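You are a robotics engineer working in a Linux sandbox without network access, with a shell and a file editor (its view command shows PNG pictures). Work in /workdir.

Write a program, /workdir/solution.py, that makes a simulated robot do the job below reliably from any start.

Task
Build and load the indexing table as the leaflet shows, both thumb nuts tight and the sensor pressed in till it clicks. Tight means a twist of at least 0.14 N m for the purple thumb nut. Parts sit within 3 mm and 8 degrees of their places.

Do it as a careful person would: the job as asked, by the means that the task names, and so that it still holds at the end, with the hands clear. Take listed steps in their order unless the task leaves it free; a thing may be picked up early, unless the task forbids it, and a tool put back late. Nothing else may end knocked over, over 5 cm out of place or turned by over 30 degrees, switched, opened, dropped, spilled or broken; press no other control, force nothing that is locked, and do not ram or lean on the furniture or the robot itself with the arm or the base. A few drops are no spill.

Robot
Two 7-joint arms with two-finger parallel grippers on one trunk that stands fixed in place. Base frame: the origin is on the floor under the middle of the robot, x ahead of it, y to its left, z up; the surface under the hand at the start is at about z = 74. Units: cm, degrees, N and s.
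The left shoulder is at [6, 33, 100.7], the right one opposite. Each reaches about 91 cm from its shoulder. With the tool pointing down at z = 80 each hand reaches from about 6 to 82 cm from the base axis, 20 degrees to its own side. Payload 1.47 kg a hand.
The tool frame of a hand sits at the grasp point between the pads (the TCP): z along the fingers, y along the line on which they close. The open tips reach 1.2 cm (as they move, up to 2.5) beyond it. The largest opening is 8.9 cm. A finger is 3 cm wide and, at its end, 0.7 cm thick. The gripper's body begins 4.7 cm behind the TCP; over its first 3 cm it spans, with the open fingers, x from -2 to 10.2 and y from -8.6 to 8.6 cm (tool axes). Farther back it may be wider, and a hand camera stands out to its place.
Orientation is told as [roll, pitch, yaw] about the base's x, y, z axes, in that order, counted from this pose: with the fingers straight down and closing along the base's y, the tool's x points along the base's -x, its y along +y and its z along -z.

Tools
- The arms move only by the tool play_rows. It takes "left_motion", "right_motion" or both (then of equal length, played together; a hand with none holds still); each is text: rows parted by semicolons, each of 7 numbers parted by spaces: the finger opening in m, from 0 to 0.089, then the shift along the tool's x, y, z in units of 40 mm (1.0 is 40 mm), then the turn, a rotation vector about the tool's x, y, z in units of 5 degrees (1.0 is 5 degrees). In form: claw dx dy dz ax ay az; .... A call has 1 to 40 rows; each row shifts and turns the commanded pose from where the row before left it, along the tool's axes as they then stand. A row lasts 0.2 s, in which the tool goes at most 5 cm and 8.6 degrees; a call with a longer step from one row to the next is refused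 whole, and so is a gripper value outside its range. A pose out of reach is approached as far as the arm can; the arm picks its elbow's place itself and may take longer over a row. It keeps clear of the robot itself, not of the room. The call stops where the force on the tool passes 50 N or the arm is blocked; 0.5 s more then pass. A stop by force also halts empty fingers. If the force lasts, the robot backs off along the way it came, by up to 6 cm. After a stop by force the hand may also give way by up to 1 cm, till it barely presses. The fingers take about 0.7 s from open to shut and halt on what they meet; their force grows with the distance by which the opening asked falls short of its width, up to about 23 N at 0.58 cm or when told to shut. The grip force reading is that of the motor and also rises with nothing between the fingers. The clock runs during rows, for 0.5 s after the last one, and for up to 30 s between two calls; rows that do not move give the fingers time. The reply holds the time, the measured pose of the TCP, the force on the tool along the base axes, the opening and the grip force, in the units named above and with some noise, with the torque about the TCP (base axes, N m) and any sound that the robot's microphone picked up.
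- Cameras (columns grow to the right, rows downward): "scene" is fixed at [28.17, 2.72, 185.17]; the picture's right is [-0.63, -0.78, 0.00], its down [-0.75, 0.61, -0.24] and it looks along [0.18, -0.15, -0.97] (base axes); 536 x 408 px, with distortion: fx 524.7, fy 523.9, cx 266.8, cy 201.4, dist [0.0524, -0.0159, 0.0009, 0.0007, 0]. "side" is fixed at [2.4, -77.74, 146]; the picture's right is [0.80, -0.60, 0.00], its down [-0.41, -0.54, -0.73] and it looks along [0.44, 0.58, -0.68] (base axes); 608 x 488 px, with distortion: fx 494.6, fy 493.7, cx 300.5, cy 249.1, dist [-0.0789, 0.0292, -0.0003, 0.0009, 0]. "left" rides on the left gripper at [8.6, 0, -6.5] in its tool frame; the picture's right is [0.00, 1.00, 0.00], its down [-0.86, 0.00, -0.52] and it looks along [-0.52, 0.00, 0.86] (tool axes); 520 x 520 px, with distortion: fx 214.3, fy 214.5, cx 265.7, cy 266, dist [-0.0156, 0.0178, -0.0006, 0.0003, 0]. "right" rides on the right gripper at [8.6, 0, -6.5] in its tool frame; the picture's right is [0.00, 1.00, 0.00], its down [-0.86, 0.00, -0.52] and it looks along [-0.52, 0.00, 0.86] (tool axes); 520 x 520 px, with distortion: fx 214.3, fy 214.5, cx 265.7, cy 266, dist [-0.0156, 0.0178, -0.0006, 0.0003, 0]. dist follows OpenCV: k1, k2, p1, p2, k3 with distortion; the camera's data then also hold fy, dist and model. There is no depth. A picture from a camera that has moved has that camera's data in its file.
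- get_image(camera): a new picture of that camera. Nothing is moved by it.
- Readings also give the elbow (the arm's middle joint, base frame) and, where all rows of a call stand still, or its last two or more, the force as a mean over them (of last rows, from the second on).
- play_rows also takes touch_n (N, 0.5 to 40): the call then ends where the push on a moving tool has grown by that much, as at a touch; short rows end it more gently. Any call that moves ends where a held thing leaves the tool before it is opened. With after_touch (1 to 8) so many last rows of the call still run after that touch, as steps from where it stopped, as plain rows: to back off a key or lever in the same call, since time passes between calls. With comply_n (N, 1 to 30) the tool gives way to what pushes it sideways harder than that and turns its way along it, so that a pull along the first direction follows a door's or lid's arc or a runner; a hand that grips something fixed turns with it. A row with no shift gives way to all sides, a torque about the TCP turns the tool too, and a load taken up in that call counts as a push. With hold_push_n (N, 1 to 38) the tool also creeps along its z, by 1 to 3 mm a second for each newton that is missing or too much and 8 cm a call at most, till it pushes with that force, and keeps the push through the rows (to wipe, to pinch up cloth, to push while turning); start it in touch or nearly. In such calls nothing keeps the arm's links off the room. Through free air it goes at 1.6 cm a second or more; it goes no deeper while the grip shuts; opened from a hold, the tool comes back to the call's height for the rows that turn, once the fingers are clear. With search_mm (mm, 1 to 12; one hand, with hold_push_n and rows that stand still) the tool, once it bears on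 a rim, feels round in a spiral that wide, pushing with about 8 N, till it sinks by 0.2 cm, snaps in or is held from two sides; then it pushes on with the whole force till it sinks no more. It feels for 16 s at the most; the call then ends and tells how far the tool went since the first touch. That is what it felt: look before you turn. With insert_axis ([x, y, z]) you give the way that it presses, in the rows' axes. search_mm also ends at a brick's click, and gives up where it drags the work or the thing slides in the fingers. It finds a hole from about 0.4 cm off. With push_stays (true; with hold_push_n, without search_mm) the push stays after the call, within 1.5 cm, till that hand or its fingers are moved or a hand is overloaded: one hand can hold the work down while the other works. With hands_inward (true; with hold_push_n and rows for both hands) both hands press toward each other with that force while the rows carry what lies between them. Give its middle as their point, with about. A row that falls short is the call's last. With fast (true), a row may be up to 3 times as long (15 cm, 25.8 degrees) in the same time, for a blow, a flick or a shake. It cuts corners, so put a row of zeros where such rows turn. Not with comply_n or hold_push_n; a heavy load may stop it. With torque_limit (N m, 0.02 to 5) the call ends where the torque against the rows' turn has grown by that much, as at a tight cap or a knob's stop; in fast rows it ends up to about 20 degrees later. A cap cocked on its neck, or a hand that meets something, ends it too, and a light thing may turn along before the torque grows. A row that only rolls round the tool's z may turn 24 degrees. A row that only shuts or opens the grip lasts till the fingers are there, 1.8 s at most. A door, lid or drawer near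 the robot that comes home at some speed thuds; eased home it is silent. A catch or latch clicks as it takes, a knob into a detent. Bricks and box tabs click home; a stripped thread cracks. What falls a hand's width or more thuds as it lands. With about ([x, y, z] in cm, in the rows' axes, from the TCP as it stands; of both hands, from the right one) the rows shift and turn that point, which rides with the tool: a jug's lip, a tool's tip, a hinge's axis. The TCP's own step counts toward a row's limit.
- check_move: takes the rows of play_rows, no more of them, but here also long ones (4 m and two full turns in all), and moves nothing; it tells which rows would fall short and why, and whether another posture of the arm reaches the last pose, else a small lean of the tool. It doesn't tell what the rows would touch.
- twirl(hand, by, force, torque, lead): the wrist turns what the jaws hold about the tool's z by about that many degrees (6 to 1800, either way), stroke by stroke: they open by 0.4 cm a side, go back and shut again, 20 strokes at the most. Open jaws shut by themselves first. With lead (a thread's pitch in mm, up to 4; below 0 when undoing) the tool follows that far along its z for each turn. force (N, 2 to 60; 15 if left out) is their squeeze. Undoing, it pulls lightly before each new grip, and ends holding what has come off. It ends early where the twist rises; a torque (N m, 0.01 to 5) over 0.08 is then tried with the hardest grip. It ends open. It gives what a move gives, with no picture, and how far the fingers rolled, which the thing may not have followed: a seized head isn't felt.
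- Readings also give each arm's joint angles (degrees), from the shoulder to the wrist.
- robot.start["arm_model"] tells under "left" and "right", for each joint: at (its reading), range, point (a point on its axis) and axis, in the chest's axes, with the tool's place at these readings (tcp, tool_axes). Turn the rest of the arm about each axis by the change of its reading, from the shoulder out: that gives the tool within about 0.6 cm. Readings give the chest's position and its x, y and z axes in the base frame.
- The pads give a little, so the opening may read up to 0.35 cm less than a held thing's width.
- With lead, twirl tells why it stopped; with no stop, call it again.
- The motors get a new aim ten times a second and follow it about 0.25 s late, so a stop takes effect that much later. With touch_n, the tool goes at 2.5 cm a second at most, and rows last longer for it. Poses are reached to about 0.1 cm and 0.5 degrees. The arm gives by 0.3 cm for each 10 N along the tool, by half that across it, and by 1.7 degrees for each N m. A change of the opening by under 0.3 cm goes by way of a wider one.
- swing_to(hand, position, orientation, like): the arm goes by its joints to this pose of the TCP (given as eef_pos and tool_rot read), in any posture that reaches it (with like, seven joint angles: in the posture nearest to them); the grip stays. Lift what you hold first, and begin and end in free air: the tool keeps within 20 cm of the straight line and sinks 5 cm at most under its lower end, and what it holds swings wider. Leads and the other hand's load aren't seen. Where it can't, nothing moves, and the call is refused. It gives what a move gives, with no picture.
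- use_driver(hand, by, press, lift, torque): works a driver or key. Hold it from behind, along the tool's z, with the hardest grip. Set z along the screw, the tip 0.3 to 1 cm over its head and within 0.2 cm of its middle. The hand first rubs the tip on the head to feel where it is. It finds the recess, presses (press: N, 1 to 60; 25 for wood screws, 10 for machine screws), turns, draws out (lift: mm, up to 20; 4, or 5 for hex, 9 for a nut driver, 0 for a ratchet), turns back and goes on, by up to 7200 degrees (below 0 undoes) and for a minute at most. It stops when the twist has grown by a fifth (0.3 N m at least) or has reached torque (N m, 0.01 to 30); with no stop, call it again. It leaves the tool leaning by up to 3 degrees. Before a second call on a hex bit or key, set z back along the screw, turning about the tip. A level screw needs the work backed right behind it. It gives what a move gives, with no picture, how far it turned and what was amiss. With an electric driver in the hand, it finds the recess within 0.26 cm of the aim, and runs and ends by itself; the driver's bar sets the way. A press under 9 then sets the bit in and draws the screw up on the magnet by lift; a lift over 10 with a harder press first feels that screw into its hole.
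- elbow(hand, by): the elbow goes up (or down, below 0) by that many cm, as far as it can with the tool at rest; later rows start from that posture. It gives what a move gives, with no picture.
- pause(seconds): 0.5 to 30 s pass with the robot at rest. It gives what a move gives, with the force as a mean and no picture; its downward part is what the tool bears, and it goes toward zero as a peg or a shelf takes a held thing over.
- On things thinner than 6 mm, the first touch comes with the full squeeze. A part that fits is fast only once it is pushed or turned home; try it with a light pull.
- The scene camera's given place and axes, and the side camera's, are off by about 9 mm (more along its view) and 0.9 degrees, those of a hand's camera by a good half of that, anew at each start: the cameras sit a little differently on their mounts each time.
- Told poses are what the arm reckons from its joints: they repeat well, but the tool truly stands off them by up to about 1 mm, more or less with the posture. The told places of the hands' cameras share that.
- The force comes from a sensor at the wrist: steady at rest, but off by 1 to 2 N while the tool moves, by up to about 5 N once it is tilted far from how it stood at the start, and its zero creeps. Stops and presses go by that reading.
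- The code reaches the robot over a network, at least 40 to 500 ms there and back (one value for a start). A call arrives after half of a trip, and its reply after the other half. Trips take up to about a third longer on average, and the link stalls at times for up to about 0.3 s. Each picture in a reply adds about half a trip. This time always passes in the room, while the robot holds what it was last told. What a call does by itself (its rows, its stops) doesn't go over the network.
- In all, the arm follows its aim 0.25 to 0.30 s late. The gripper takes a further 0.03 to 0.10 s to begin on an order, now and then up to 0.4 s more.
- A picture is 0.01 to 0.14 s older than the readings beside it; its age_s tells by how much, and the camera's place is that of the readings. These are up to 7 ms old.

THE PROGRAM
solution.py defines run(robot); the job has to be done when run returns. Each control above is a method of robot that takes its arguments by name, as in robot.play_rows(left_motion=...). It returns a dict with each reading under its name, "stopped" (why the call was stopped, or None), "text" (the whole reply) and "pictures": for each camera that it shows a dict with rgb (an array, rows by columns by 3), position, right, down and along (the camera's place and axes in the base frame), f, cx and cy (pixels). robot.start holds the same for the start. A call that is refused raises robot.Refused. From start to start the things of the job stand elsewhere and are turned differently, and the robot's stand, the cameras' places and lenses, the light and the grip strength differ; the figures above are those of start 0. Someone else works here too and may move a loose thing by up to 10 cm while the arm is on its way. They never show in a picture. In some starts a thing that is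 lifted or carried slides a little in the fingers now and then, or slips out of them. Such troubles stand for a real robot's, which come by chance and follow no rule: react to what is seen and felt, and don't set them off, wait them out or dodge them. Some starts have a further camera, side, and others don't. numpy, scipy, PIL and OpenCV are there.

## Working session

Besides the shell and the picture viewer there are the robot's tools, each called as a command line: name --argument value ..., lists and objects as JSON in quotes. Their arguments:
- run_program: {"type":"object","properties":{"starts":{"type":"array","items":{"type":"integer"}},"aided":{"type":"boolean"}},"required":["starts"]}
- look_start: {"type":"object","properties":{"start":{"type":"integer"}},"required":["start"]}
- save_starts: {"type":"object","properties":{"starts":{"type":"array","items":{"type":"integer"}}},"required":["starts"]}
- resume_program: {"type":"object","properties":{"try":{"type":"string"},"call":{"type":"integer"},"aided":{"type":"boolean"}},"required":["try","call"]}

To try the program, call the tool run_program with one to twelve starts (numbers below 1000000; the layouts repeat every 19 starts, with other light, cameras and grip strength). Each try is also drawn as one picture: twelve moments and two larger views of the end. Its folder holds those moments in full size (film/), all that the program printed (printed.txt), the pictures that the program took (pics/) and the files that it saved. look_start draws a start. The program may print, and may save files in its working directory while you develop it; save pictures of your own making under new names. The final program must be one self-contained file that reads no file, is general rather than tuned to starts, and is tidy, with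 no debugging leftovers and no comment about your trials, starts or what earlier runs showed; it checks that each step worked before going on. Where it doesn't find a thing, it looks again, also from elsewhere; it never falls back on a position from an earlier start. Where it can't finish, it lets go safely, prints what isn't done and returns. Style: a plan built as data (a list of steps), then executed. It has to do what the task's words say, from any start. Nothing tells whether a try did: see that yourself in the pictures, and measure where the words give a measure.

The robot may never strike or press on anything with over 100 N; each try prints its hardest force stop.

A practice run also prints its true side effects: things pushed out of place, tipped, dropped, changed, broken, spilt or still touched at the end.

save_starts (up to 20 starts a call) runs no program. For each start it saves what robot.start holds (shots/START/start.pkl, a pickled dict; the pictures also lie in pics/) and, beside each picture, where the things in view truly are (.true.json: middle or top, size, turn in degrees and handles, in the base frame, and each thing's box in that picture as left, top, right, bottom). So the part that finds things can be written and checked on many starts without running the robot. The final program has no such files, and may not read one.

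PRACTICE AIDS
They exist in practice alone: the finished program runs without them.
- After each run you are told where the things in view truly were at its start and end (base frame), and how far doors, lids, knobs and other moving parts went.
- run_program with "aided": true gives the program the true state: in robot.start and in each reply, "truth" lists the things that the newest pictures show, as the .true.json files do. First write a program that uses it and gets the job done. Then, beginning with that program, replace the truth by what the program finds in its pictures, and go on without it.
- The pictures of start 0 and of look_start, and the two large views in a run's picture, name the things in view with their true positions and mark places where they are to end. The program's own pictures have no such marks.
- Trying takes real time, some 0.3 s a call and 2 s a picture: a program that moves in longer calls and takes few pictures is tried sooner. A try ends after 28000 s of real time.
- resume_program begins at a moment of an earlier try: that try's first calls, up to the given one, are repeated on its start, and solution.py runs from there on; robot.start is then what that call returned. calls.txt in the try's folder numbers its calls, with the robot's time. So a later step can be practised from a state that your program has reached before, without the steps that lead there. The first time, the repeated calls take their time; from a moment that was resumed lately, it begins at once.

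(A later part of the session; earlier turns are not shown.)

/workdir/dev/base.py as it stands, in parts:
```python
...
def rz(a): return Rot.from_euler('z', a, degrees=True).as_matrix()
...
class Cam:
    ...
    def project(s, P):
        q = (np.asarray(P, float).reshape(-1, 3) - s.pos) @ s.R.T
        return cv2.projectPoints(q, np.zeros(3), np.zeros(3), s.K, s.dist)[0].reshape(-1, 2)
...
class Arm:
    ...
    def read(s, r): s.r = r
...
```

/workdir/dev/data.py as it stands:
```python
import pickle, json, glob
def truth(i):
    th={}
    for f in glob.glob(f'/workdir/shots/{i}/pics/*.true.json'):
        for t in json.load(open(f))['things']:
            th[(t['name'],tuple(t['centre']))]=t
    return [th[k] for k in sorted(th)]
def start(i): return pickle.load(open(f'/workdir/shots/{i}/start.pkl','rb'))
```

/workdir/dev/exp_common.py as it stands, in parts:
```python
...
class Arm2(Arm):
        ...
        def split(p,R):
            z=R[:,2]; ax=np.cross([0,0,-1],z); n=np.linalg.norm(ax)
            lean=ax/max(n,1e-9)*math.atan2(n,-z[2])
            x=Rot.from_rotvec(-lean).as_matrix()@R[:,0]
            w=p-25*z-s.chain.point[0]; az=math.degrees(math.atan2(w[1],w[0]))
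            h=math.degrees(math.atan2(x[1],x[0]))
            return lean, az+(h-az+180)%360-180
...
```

View /tmp/a.png

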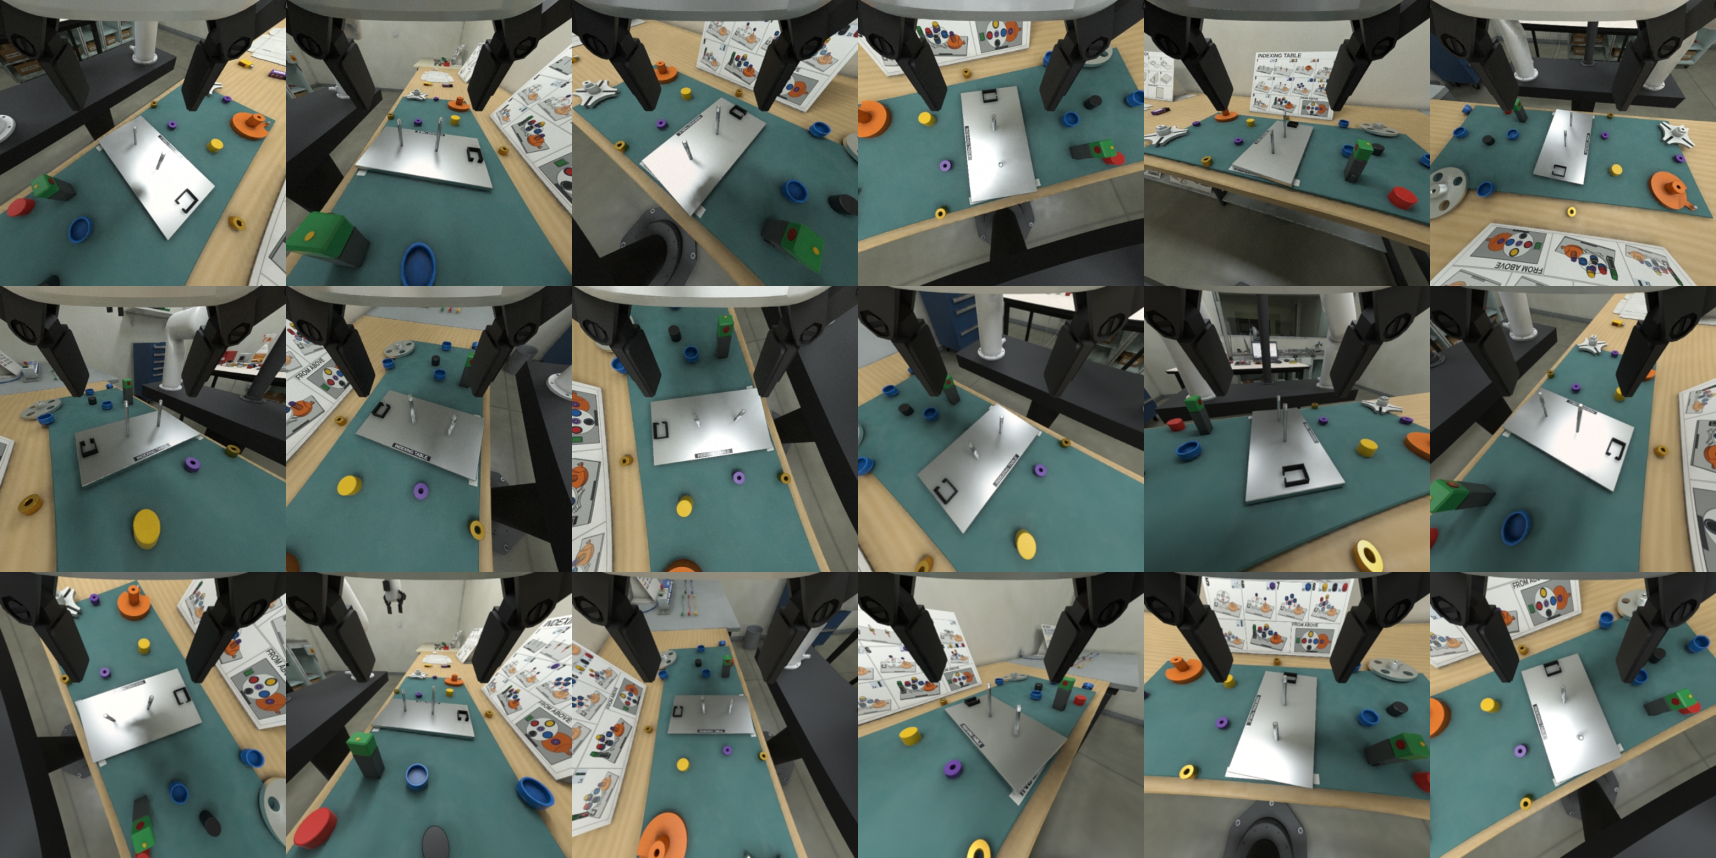

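View /tmp/b.png

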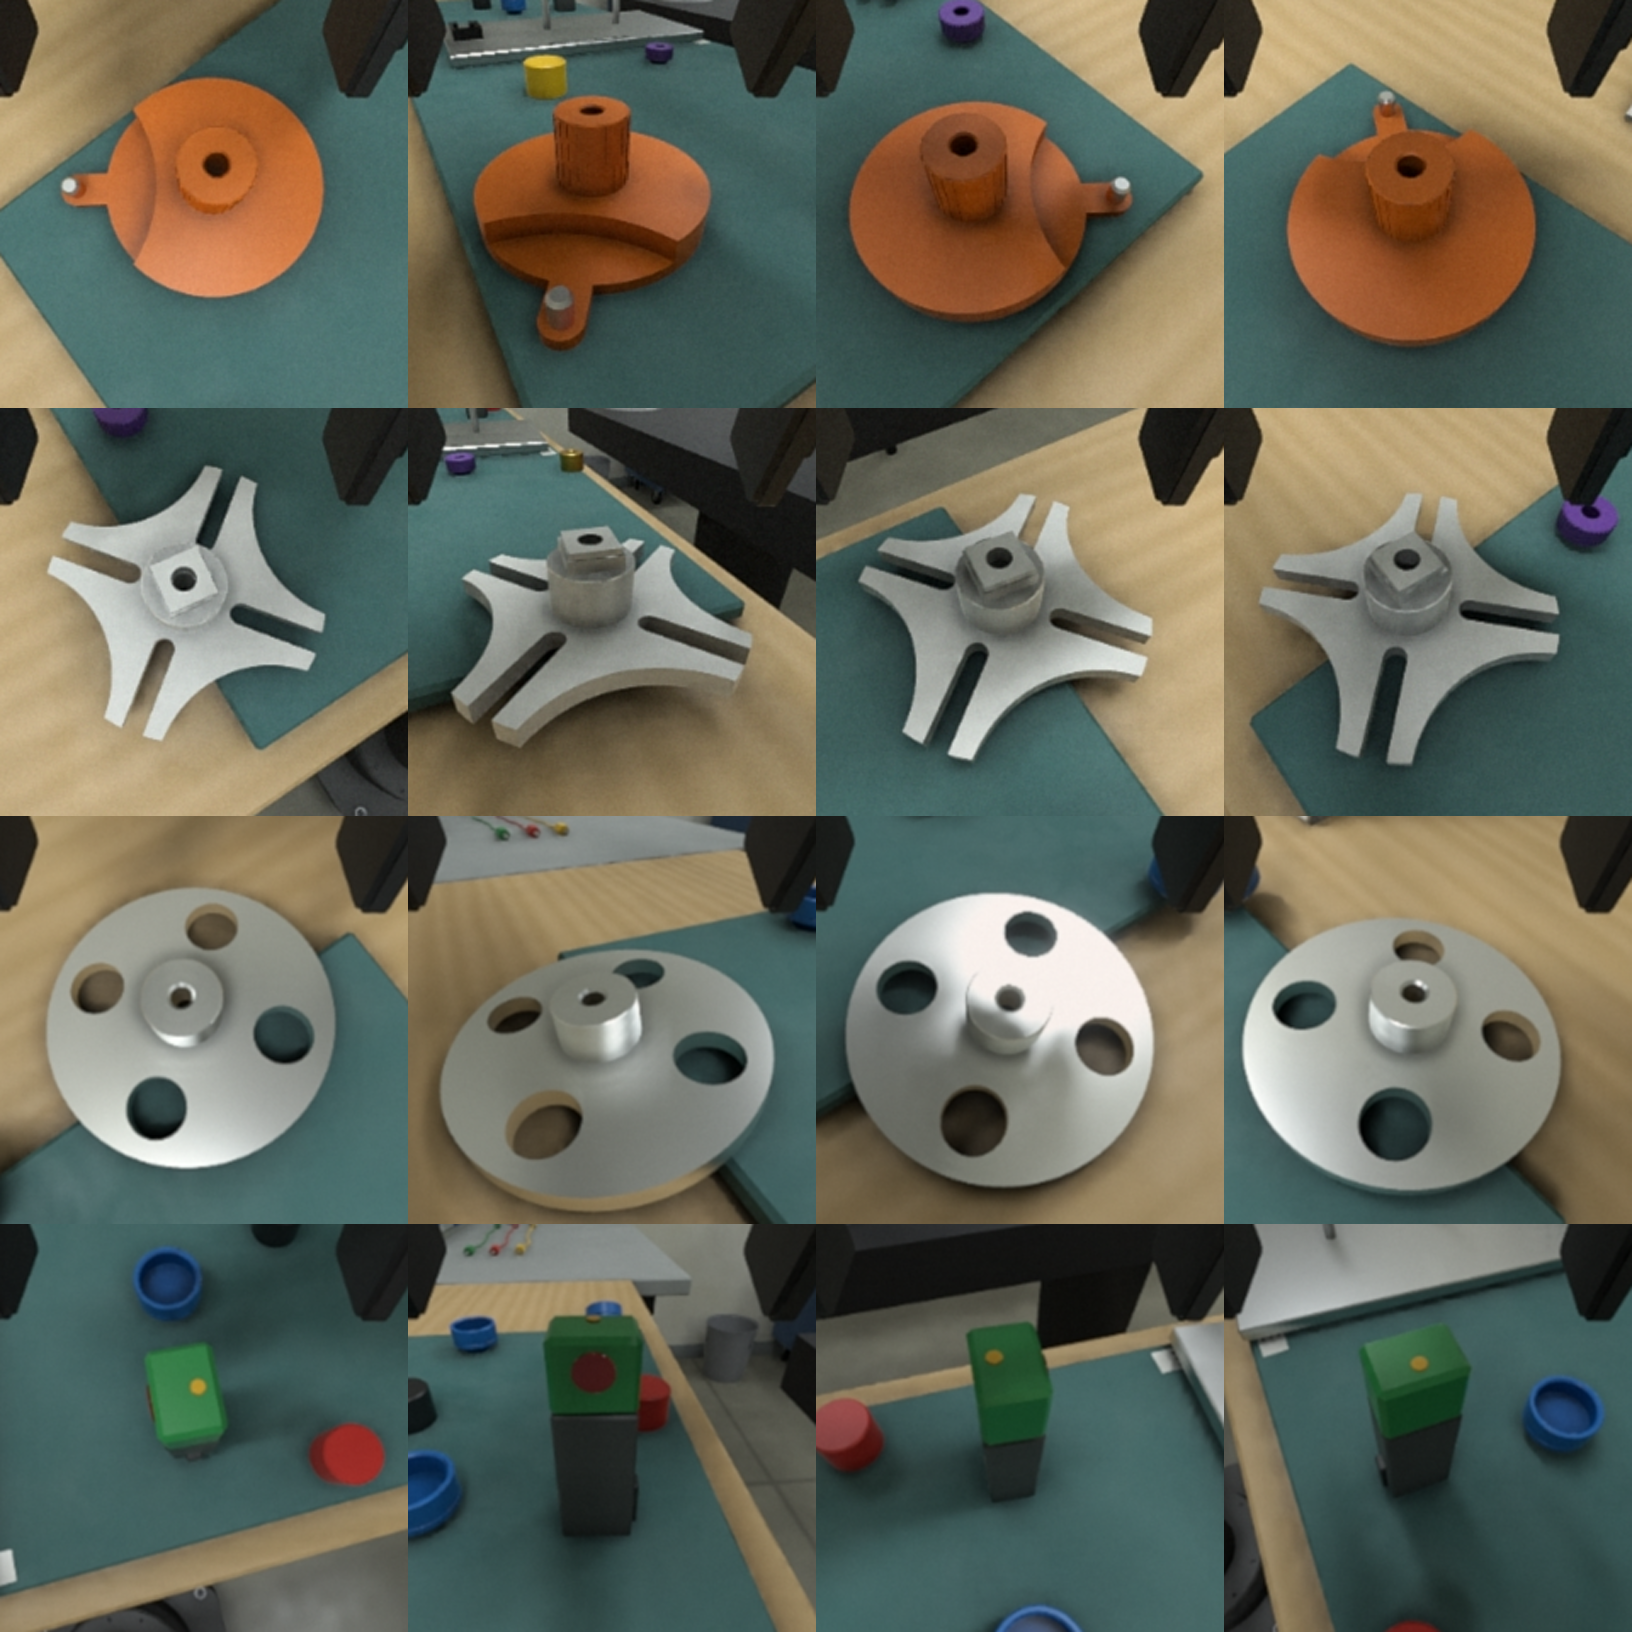

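```bash
mkdir -p /workdir/src; cd /workdir; cat > src/a_geometry.py <<'E'
import math
from collections import namedtuple

import cv2
import numpy as np
from scipy.spatial.transform import Rotation

# ---------------------------------------------------------------- geometry (cm, degrees)

UP = np.array([0.0, 0.0, 1.0])


def frame(position=(0, 0, 0), axes=np.eye(3)):
    pose = np.eye(4)
    pose[:3, :3] = axes
    pose[:3, 3] = position
    return pose


def shift(x=0.0, y=0.0, z=0.0):
    return frame((x, y, z))


def turn(x=0.0, y=0.0, z=0.0):
    """The turn by this rotation vector, as a pose."""
    return frame(axes=cv2.Rodrigues(np.radians([x, y, z], dtype=float))[0])


def inverse(pose):
    return frame(-pose[:3, :3].T @ pose[:3, 3], pose[:3, :3].T)


def apply(pose, points):
    return np.asarray(points, float) @ pose[:3, :3].T + pose[:3, 3]


def rotation_vector(axes):
    return Rotation.from_matrix(axes[..., :3, :3]).as_rotvec(degrees=True)


def turned_about(pose, point, vector):
    return shift(*point) @ turn(*vector) @ shift(*-np.asarray(point)) @ pose


def unit(vectors):
    return vectors / np.maximum(np.linalg.norm(vectors, axis=-1, keepdims=True), 1e-12)


def swing_between(start, end):
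    """The shortest rotation vector that takes one direction to another."""
    axis = np.cross(start, end)
    return unit(axis) * math.degrees(math.atan2(np.linalg.norm(axis), np.dot(start, end)))


def wrap(angle, period=360.0):
    return (angle + period / 2) % period - period / 2


def bearing(vector):
    return math.degrees(math.atan2(vector[1], vector[0]))


def tilt_of(pose):
    return math.degrees(math.acos(np.clip(pose[2, 2], -1, 1)))


def yaw_of(pose):
    return bearing((turn(*swing_between(pose[:3, 2], UP)) @ pose)[:3, 0])


def arc(radius, start, end, centre=(0, 0), count=12):
    angles = np.radians(np.linspace(start, end, count))
    return np.c_[np.cos(angles), np.sin(angles)] * radius + centre


def circle(radius, centre=(0, 0)):
    count = 4 * int(6 + 2 * radius)
    return arc(radius, 0, 360 - 360 / count, centre, count)


def rectangle(x0, x1, y0, y1):
    return np.array([[x0, y0], [x1, y0], [x1, y1], [x0, y1]], float)


def at_height(points, z):
    return np.c_[points, np.full(len(points), float(z))]


class Prism:
    """An outline with holes, drawn up from z0 to z1. `edges` names those that show in pictures."""

    CELL = 0.03

    def __init__(self, outline, z0, z1, holes=(), edges="top bottom sides"):
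        self.outline, self.z0, self.z1, self.holes = outline, z0, z1, list(holes)
        self.edges = edges.split()
        self.low = np.r_[outline.min(0), z0]
        self.high = np.r_[outline.max(0), z1]
        self.corners = np.r_[at_height(outline, z0), at_height(outline, z1)]
        size = np.ceil((self.high - self.low)[1::-1] / self.CELL).astype(int) + 1
        self.solid = cv2.erode(self.drawn(size, self.low[:2], self.CELL), np.ones((3, 3)), borderValue=0) > 0
        self.rim_points, self.rim_tangents = self._rims()

    def drawn(self, size, origin, cell, pose=np.eye(4)):
        """The prism from above, as a picture."""
        picture = np.zeros(size, np.uint8)
        for loop, value in [(self.outline, 1)] + [(hole, 0) for hole in self.holes]:
            pixels = (apply(pose, at_height(loop, 0))[:, :2] - origin) / cell
            cv2.fillPoly(picture, [np.round(pixels * 16).astype(np.int32)], value, shift=4)
        return picture

    def _rims(self):
        loops = [(loop, self.z1) for loop in [self.outline] + self.holes if "top" in self.edges]
        loops += [(self.outline, self.z0)] * ("bottom" in self.edges)
        points, tangents = [np.zeros((0, 3))], [np.zeros((0, 3))]
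        for loop, z in loops:
            loop = at_height(loop, z)
            for start, end in zip(loop, np.roll(loop, -1, 0)):
                count = math.ceil(np.linalg.norm(end - start) / 0.45)
                points.append(start + np.outer((np.arange(count) + 0.5) / count, end - start))
                tangents.append(np.tile(unit(end - start), (count, 1)))
        return np.concatenate(points), np.concatenate(tangents)

    def edge_samples(self, eye):
        """Points and directions along the rims, and along the sides' outline as seen from the eye."""
        if "sides" not in self.edges:
            return self.rim_points, self.rim_tangents
        step, sight = np.roll(self.outline, -1, 0) - self.outline, eye[:2] - self.outline
        facing = step[:, 1] * sight[:, 0] > step[:, 0] * sight[:, 1]
        feet = self.outline[facing != np.roll(facing, 1)]
        heights = np.arange(self.z0 + 0.2, self.z1 - 0.1, 0.3)
        sides = np.c_[np.repeat(feet, len(heights), 0), np.tile(heights, len(feet))]
        return np.r_[self.rim_points, sides], np.r_[self.rim_tangents, np.tile(UP, (len(sides), 1))]

    def blocks(self, points, eye):
        """For each point, whether the prism lies between it and the eye."""
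        sight = eye - points + 1e-9
        first, second = (self.low + 0.02 - points) / sight, (self.high - 0.02 - points) / sight
        enter = np.maximum(np.minimum(first, second).max(1), 0)
        leave = np.minimum(np.maximum(first, second).min(1), 1)
        blocked = enter < leave
        if blocked.any():
            share = enter[blocked, None] + (leave - enter)[blocked, None] * np.linspace(0, 1, 12)
            path = points[blocked, None, :2] + share[..., None] * sight[blocked, None, :2]
            cells = np.round((path - self.low[:2]) / self.CELL).astype(int)
            blocked[blocked] = self.solid[cells[..., 1], cells[..., 0]].any(1)
        return blocked


def hidden(points, eye, bodies):
    """For each point, whether one of the (prisms, pose) bodies hides it from the eye."""
    result = np.zeros(len(points), bool)
    for prisms, pose in bodies:
        back = inverse(pose)
        local, local_eye = apply(back, points), apply(back, eye)
        for prism in prisms:
            result |= prism.blocks(local, local_eye)
    return result
E
cat > /tmp/a.py <<'E'
import sys; sys.path.insert(0,'dev')
from base import *
import pickle
S=pickle.load(open('runs/006_start8/shots.pkl','rb'))
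print([(i,s['arm'],s['tag'][:5]) for i,s in enumerate(S)])
print({k:v for k,v in S[0].items() if k not in('rgb','truth')})
print([ (s['tool'].T@(s['position']-s['tcp'])).round(2) for s in S[:3]], S[0]['tool'].T@S[0]['along'])
P=np.array([46.2,-5.9,76.2]); u=rz(174)
ims=[]
for s in S:
    if s['tag']!='plate' or s['arm']!='left': continue
    c=Cam(s)
    for q,w in(([-11.1,0,.5],30),([-2.4,0,7],30)):
        x,y=c.project(P+u@q)[0]
        ims.append(cv2.resize(cv2.getRectSubPix(s['rgb'],(2*w,2*w),(x,y))[::-1,::-1,::-1],(260,260),interpolation=cv2.INTER_CUBIC))
cv2.imwrite('/tmp/a.png',np.vstack([np.hstack(ims[i:i+6]) for i in (0,6,12)]))
E
python3 /tmp/a.py
```

```text
[(0, 'left', 'plate'), (1, 'left', 'plate'), (2, 'left', 'plate'), (3, 'left', 'plate'), (4, 'left', 'plate'), (5, 'left', 'plate'), (6, 'left', 'plate'), (7, 'left', 'plate'), (8, 'left', 'plate'), (9, 'left', 'orang'), (10, 'left', 'orang'), (11, 'left', 'orang'), (12, 'left', 'orang'), (13, 'left', 'white'), (14, 'left', 'white'), (15, 'left', 'white'), (16, 'left', 'white'), (17, 'right', 'plate'), (18, 'right', 'plate'), (19, 'right', 'plate'), (20, 'right', 'plate'), (21, 'right', 'plate'), (22, 'right', 'plate'), (23, 'right', 'plate'), (24, 'right', 'plate'), (25, 'right', 'plate'), (26, 'right', 'round'), (27, 'right', 'round'), (28, 'right', 'round'), (29, 'right', 'round'), (30, 'right', 'green'), (31, 'right', 'green'), (32, 'right', 'green'), (33, 'right', 'green')]
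{'position': array([ 51.43, -15.55, 104.44]), 'right': array([-0.6943, -0.7197,  0.0028]), 'down': array([-0.6136,  0.594 ,  0.5203]), 'along': array([-0.3761,  0.3595, -0.854 ]), 'f': 214.3, 'cx': 265.7, 'cy': 266.0, 'fy': 214.5, 'dist': array([-0.0156,  0.0178, -0.0006,  0.0003,  0.    ]), 'model': 'radial', 'age_s': 0.034, 'tag': 'plate', 'arm': 'left', 'tcp': array([45.23, -9.59, 97.84]), 'tool': array([[ 7.20546722e-01, -6.93401828e-01, -2.51519276e-03],
       [-6.93397604e-01, -7.20551112e-01,  2.42042407e-03],
       [-3.49065142e-03,  2.16840434e-19, -9.99993908e-01]]), 'q': array([-88.9, -33.3, 120.9,  86.2,  28.9,  77.1, -14.4]), 'width': 8.88}
[array([ 8.58, -0.  , -6.63]), array([ 8.57,  0.07, -6.51]), array([ 8.65,  0.02, -6.58])] [-0.51729304  0.0017503   0.8558109 ]
```

View /tmp/a.png

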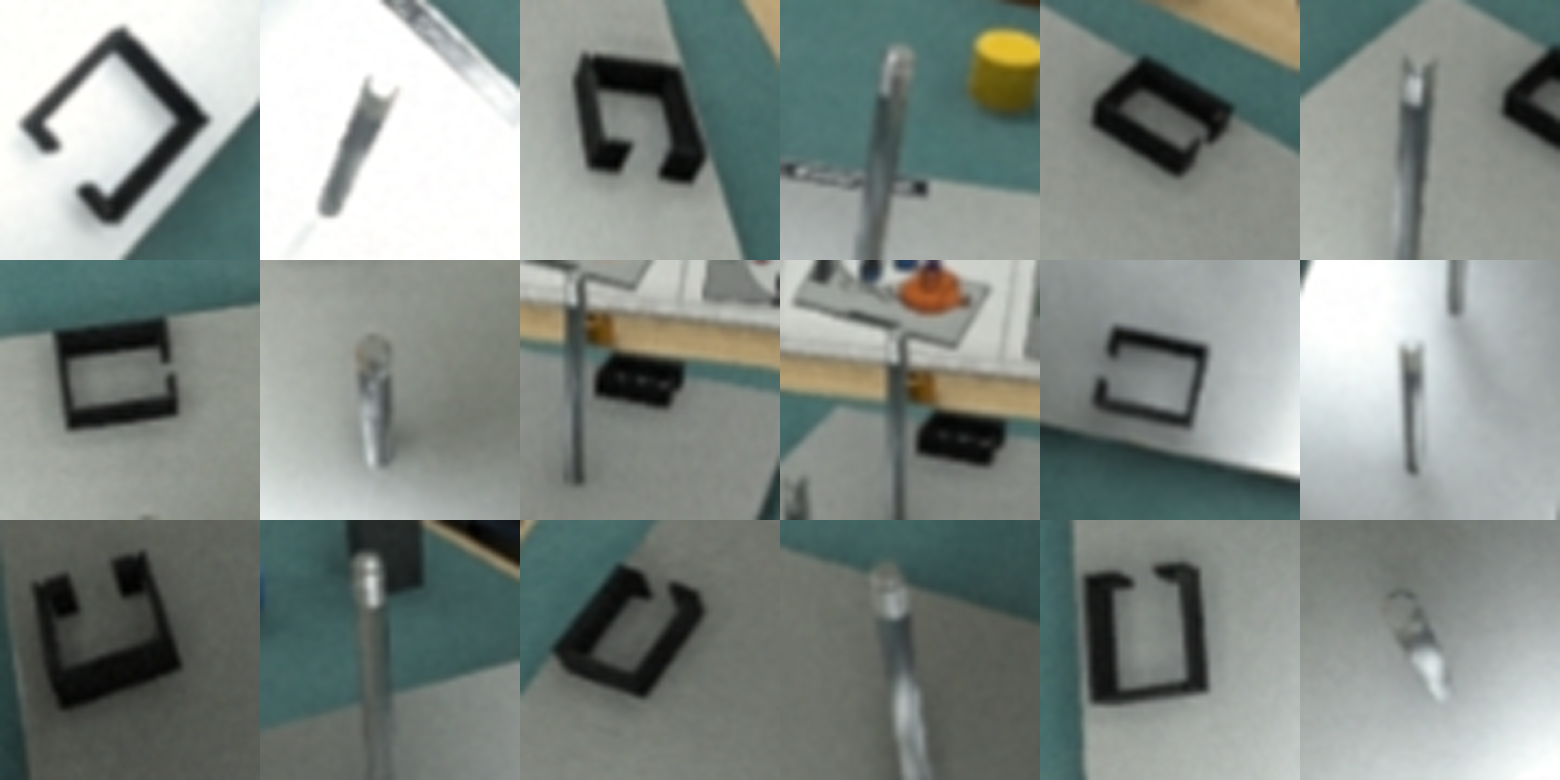

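```bash
cd /workdir; cat > src/b_parts.py <<'E'


# ---------------------------------------------------------------- the parts

BORE = 0.44
TABLE_SPINDLE, DRIVE_SPINDLE, SOCKET = -2.4, 6.085, -11.1   # along the spindle plate
NEST_RADIUS = 4.2
NESTS = [NEST_RADIUS * np.array(way) for way in ((-1, 0), (0, 1), (0, -1), (1, 0))]


def ring(radius, z0, z1, bore=BORE, edges="top bottom sides"):
    return Prism(circle(radius), z0, z1, [circle(bore)] if bore else [], edges)


def star_outline():
    slot = np.r_[[[5.9, -1.08], [5.98, -0.36]], arc(0.36, 270, 90, (2.45, 0), 7), [[5.98, 0.36], [5.9, 1.08]]]
    quarter = np.r_[arc(4.76, 219, 141, (8.485, 0), 14), apply(turn(z=45), at_height(slot, 0))[:, :2]]
    return np.concatenate([apply(turn(z=angle), at_height(quarter, 0))[:, :2] for angle in (0, 90, 180, 270)])


def socket_outline():
    half = np.array([[1.4, -1.8], [1.4, 1.8], [0.5, 1.8], [0.5, 1.45], [1.05, 1.45], [1.05, -1.45]])
    return np.r_[half, half[::-1] * (-1, 1)] + (SOCKET, 0)


SHAPES = {
    "plate": [Prism(rectangle(-13.4, 13.4, -7.5, 7.5), 0, 1.0, edges="top"),
              Prism(rectangle(-4.3, 4.3, -7.3, -6.2), 0.99, 1.0, edges="top"),
              Prism(socket_outline(), 1.0, 2.2),
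              Prism(circle(0.4, (TABLE_SPINDLE, 0)), 1.0, 10.0, edges="sides"),
              Prism(circle(0.4, (DRIVE_SPINDLE, 0)), 1.0, 8.4, edges="sides")],
    "bush": [ring(1.08, 0, 1.6)],
    "drive": [Prism(np.r_[arc(4.7, 8.6, 351.4, count=56), arc(0.7, -90, 90, (6, 0), 9)], 0, 0.6),
              Prism(np.r_[arc(4.7, 45, 315, count=48), arc(6.15, 208, 152, (8.485, 0))], 0.6, 1.6, edges="top sides"),
              ring(1.3, 1.6, 4.5, edges="top sides"),
              Prism(circle(0.3, (6, 0)), 0.6, 1.6, edges="sides")],
    "star": [Prism(star_outline(), 0, 0.8),
             ring(1.5, 0.8, 3.3, edges="sides"),
             Prism(rectangle(-0.85, 0.85, -0.85, 0.85), 3.3, 4.15, [circle(BORE)], "top")],
    "table": [Prism(circle(6.2), 0, 0.8, [circle(1.12, nest) for nest in NESTS], "top"),
              ring(1.6, 0.8, 2.6, edges="top sides")],
    "nut": [ring(1.25, 0, 1.5)],
    "cup": [ring(1.85, 0.8, 2.3, 1.55), ring(1.08, 0, 0.8, 0)],
    "slug": [ring(1.5, 0, 2.4, 0)],
    "sensor": [Prism(rectangle(-1.0, 1.0, -1.4, 1.4), 0, 6.5),
               Prism(rectangle(-1.0, 1.0, -1.4, 1.4), 6.5, 9.1)],
}
E
cat > src/c_vision.py <<'E'


# ---------------------------------------------------------------- pictures

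CAMERA_MOUNT = frame((8.6, 0, -6.5), np.array([[0, -0.856, -0.517], [1, 0, 0], [0, -0.517, 0.856]]))


class Camera:
    """What is learnt about a hand's camera: how it sits on its mount, and its colour cast."""

    def __init__(self):
        self.correction = np.eye(4)
        self.gain = None


class View:
    """One picture of a hand's camera."""

    def __init__(self, picture, camera, opening):
        self.camera, self.opening = camera, opening
        self.rgb = np.asarray(picture["rgb"], np.uint8)
        axes = np.array([picture["right"], picture["down"], picture["along"]], float).T
        self.told = frame(picture["position"], Rotation.from_matrix(axes).as_matrix())
        self.tool = self.told @ inverse(CAMERA_MOUNT)
        self.focal = np.array([picture["f"], picture.get("fy", picture["f"])])
        self.centre = np.array([picture["cx"], picture["cy"]])
        self.lens = np.array(picture.get("dist", np.zeros(5)), float)
        self.smooth = cv2.GaussianBlur(self.rgb.astype(np.float32), (0, 0), 0.7)

    @property
    def pose(self):
        return self.told @ self.camera.correction

    @property
    def eye(self):
        return self.pose[:3, 3]

    def project(self, points):
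        local = apply(inverse(self.pose), points)
        depth = np.maximum(local[..., 2], 0.01)
        x, y = np.clip(local[..., 0] / depth, -2, 2), np.clip(local[..., 1] / depth, -2, 2)
        k1, k2, p1, p2, k3 = self.lens
        r = np.minimum(x * x + y * y, 3.2)
        radial = 1 + r * (k1 + r * (k2 + r * k3))
        return np.stack([x * radial + 2 * p1 * x * y + p2 * (r + 2 * x * x),
                         y * radial + 2 * p2 * x * y + p1 * (r + 2 * y * y)], -1) * self.focal + self.centre

    def in_frame(self, pixels, margin=4):
        return ((pixels > margin) & (pixels < np.array(self.rgb.shape[1::-1]) - 1 - margin)).all(-1)

    def pixel_gradients(self, points, normals):
        """How many pixels each point moves along its normal for a cm along each base axis."""
        moved = self.project(points[:, None] + 0.01 * np.eye(3)) - self.project(points)[:, None]
        return np.einsum("nij,nj->ni", moved, normals) / 0.01


def sample(picture, pixels):
    flat = np.asarray(pixels, np.float32).reshape(len(pixels), -1, 2)
    values = cv2.remap(picture, flat[..., 0], flat[..., 1], cv2.INTER_LINEAR, borderMode=cv2.BORDER_REPLICATE)
    return values.reshape(pixels.shape[:-1] + picture.shape[2:])


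Edges = namedtuple("Edges", "points gradients offsets weights")
NO_EDGES = Edges(np.zeros((0, 3)), np.zeros((0, 3)), np.zeros(0), np.zeros(0))


def strongest_steps(strength, offsets, reach):
    """Along each row of edge strengths, the offset and strength of the best peak, the nearer the better."""
    middle, before, after = strength[:, 1:-1], strength[:, :-2], strength[:, 2:]
    merit = ((middle >= before) & (middle > after)) * np.sqrt(np.maximum(middle, 0))
    best = (merit * np.exp(-(offsets[1:-1] / reach) ** 2)).argmax(1)
    rows = np.arange(len(best))
    a, b, c = before[rows, best], middle[rows, best], after[rows, best]
    fraction = np.clip((a - c) / np.minimum(2 * (a - 2 * b + c), -1e-6), -0.5, 0.5)
    return offsets[best + 1] + fraction * (offsets[1] - offsets[0]), b * (merit[rows, best] > 0)


def match_edges(view, prisms, pose, reach, others=()):
    """Pair the visible edges of a body with the colour steps in a picture, up to `reach` pixels away."""
    eye = view.eye
    found = [prism.edge_samples(apply(inverse(pose), eye)) for prism in prisms]
    points = apply(pose, np.concatenate([each[0] for each in found]))
    tangents = np.concatenate([each[1] for each in found]) @ pose[:3, :3].T
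    seen = view.in_frame(view.project(points)) & ~hidden(points, eye, [(prisms, pose), *others])
    if not seen.any():
        return NO_EDGES
    points, tangents = points[seen], tangents[seen]
    pixels = view.project(points)
    along = unit(view.project(points + 0.01 * tangents) - pixels)
    normals = along[:, ::-1] * (1, -1)
    offsets = np.arange(-math.ceil(reach) - 1.5, math.ceil(reach) + 2)
    line = pixels[:, None] + offsets[:, None] * normals[:, None]
    profile = sum(sample(view.smooth, line + side * along[:, None]) for side in (-1, 0, 1)) / 3
    offset, strength = strongest_steps(np.linalg.norm(np.diff(profile, axis=1), axis=2), offsets[1:] - 0.5, reach)
    return Edges(points, view.pixel_gradients(points, normals), offset, np.clip((strength - 2) / 10, 0, 1))


def motion_rows(edges, point):
    """How the edges move for a shift (cm) and a turn (degrees) about the point."""
    return np.c_[edges.gradients, np.radians(np.cross(edges.points - point, edges.gradients))]


def solve_robustly(rows, offsets, weights, scale, stiffness, pull):
    """Least squares that discounts outliers; each unknown is drawn to `pull` by its stiffness."""
    step = np.zeros(rows.shape[1])
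    for width in scale * np.array([4, 2, 1, 1]):
        weight = weights / (1 + ((offsets - rows @ step) / width) ** 2) ** 2
        step = np.linalg.solve(rows.T * weight @ rows + np.diag(stiffness), rows.T * weight @ offsets + stiffness * pull)
    return step


def nudged(pose, point, step):
    return shift(*step[:3]) @ turned_about(pose, point, step[3:])
E
cat > dev/lib.py <<'E'
import glob,pickle,json,sys,time
for f in sorted(glob.glob('/workdir/src/*.py')): exec(compile(open(f).read(),f,'exec'))
np.set_printoptions(precision=2,suppress=True,linewidth=170)
def overlay(view,bodies,centre,w=60,out=400,others=()):
    x,y=view.project(np.array(centre,float)); s=out/(2*w)
    M=np.array([[s,0,out/2-s*x],[0,s,out/2-s*y]])
    im=cv2.warpAffine(view.rgb[:,:,::-1].copy(),M,(out,out),flags=cv2.INTER_CUBIC)
    for i,(pr,pose) in enumerate(bodies):
        e=match_edges(view,pr,pose,2,[b for j,b in enumerate(bodies) if j!=i]+list(others))
        if not len(e.points): continue
        for p,o,wt in zip(view.project(e.points),e.offsets,e.weights):
            q=M@np.r_[p,1]; cv2.circle(im,(int(q[0]*16),int(q[1]*16)),16,(0,255,0) if abs(o)<1 and wt>.3 else (0,0,255),-1,cv2.LINE_AA,4)
    return im[::-1,::-1].copy()
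def grid(ims,cols,name='/tmp/a.png'):
    ims=list(ims)
    while len(ims)%cols: ims.append(ims[0]*0)
    cv2.imwrite(name,np.vstack([np.hstack(ims[i:i+cols]) for i in range(0,len(ims),cols)]))
KIND={'spindle plate':'plate','brass bush':'bush','orange drive wheel':'drive','white star wheel':'star','round table plate':'table','blue nest cup':'cup','red test slug':'slug','black test slug':'slug','yellow test slug':'slug','purple thumb nut':'nut','green-headed sensor':'sensor'}
def true_pose(t):
    k=KIND[t['name']]
    off={'drive':(1.0,0),'sensor':(.08,.15)}.get(k,(0,0))
    return shift(*t['centre'])@turn(z=t['yaw'])@shift(-off[0],-off[1],-t['size'][2]/2)
E
cat > dev/ba.py <<'E'
from lib import *
S=pickle.load(open('/workdir/runs/006_start8/shots.pkl','rb'))
import data
cams={'left':Camera(),'right':Camera()}
V=[View(s,cams[s['arm']],s['width']) for s in S]
T=[t for t in data.truth(8) if t['tilt']==0 or 'round' in t['name']]
B=[[SHAPES[KIND[t['name']]],true_pose(t)] for t in T]
for t,b in zip(T,B):
    if 'round' in t['name']: b[1]=turned_about(b[1],t['centre'],(0,10,0))
def ba(V,B,reaches,far=32):
  for reach in reaches:
    n=12+6*len(B); rows=[];off=[];w=[]
    for v in V:
        ci=0 if v.camera is cams['left'] else 6
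        for i,(pr,pose) in enumerate(B):
            if np.linalg.norm(pose[:3,3]-v.eye)>far+(10 if len(pr)>4 else 0) or not v.in_frame(v.project(pose[:3,3])): continue
            e=match_edges(v,pr,pose,reach)
            if not len(e.points): continue
            px=v.project(e.points); ok=(px[:,1]<300)|((abs(px[:,0]-265)<60)&(px[:,1]<450))
            r=np.zeros((len(e.points),n)); r[:,12+6*i:18+6*i]=motion_rows(e,pose[:3,3])
            m=-motion_rows(e,v.eye); R=v.pose[:3,:3]; r[:,ci:ci+6]=np.c_[m[:,:3]@R,m[:,3:]@R]
            rows.append(r);off.append(e.offsets);w.append(e.weights*ok)
    rows=np.concatenate(rows);off=np.concatenate(off);w=np.concatenate(w)
    st=solve_robustly(rows,off,w,max(reach/3,.7),np.tile([300,300,300,30,30,30],n//6)*(1 if reach>4 else .05),np.zeros(n))
    for ci,c in((0,'left'),(6,'right')): cams[c].correction=cams[c].correction@shift(*st[ci:ci+3])@turn(*st[ci+3:ci+6])
    for i,b in enumerate(B): b[1]=nudged(b[1],b[1][:3,3],st[12+6*i:18+6*i])
  print(reach,np.median(abs(off[w>.5])),[(c.correction[:3,3],rotation_vector(c.correction)) for c in cams.values()])
t0=time.time(); ba(V,B,(10,10,8,6,4,3,2,2,2)); print(time.time()-t0)
for t,b in zip(T,B): print(t['name'],b[1][:3,3]-true_pose(t)[:3,3],round(b[1][2,3],2),round(tilt_of(b[1]),1),round(yaw_of(b[1])-t['yaw'],1))
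pickle.dump(({k:c.correction for k,c in cams.items()},[(t['name'],b[1]) for t,b in zip(T,B)]),open('/tmp/ba8.pkl','wb'))
N={t['name'].split()[0]:b for t,b in zip(T,B)}
ims=[]
for nm,idx,w in(('spindle',(1,2,7,8),130),('orange',(9,10),100),('white',(13,14),100),('round',(26,27),105),('green-headed',(31,32),80),('blue',(18,),40),('purple',(15,),30),('yellow',(6,),40),('brass',(22,),25)):
    for i in idx: ims.append(overlay(V[i],B,(N[nm] if nm!='blue' else B[1])[1][:3,3]+[0,0,5 if 'green' in nm else 1.5],w))
grid(ims,4)
E
cd dev; python3 ba.py
```

```text
2 0.4510273039340973 [(array([-0.31, -0.13,  0.22]), array([ 0.38, -0.36,  0.03])), (array([-0.17, -0.02,  0.69]), array([ 0.05, -0.13, -0.16]))]
2.1771581172943115
black test slug [-0.01  0.03 -0.05] 75.15 2.2 0.1
blue nest cup [-0.08  0.04  0.02] 75.17 0.3 0.0
blue nest cup [-0.24 -0.01 -0.29] 74.86 0.5 -0.0
blue nest cup [ 0.    0.14 -0.16] 74.99 0.7 0.2
brass bush [-0.07 -0.04  0.12] 75.32 0.6 0.1
brass bush [-0.05 -0.08  0.08] 74.08 1.9 -0.0
green-headed sensor [-0.1   0.07 -0.  ] 75.2 0.7 0.4
orange drive wheel [-0.05 -0.03  0.07] 75.22 0.2 -0.2
purple thumb nut [-0.09 -0.05  0.06] 75.21 1.5 -0.1
purple thumb nut [-0.06 -0.    0.09] 75.24 0.2 0.1
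red test slug [-0.05  0.02 -0.04] 75.16 1.3 -0.2
round table plate [-0.28  0.1   0.02] 75.02 9.7 -2.1
spindle plate [-0.08 -0.05  0.13] 75.33 0.1 0.1
white star wheel [-0.07 -0.    0.68] 75.88 0.4 -0.0
yellow test slug [-0.06 -0.02 -0.01] 75.19 1.0 0.3
```

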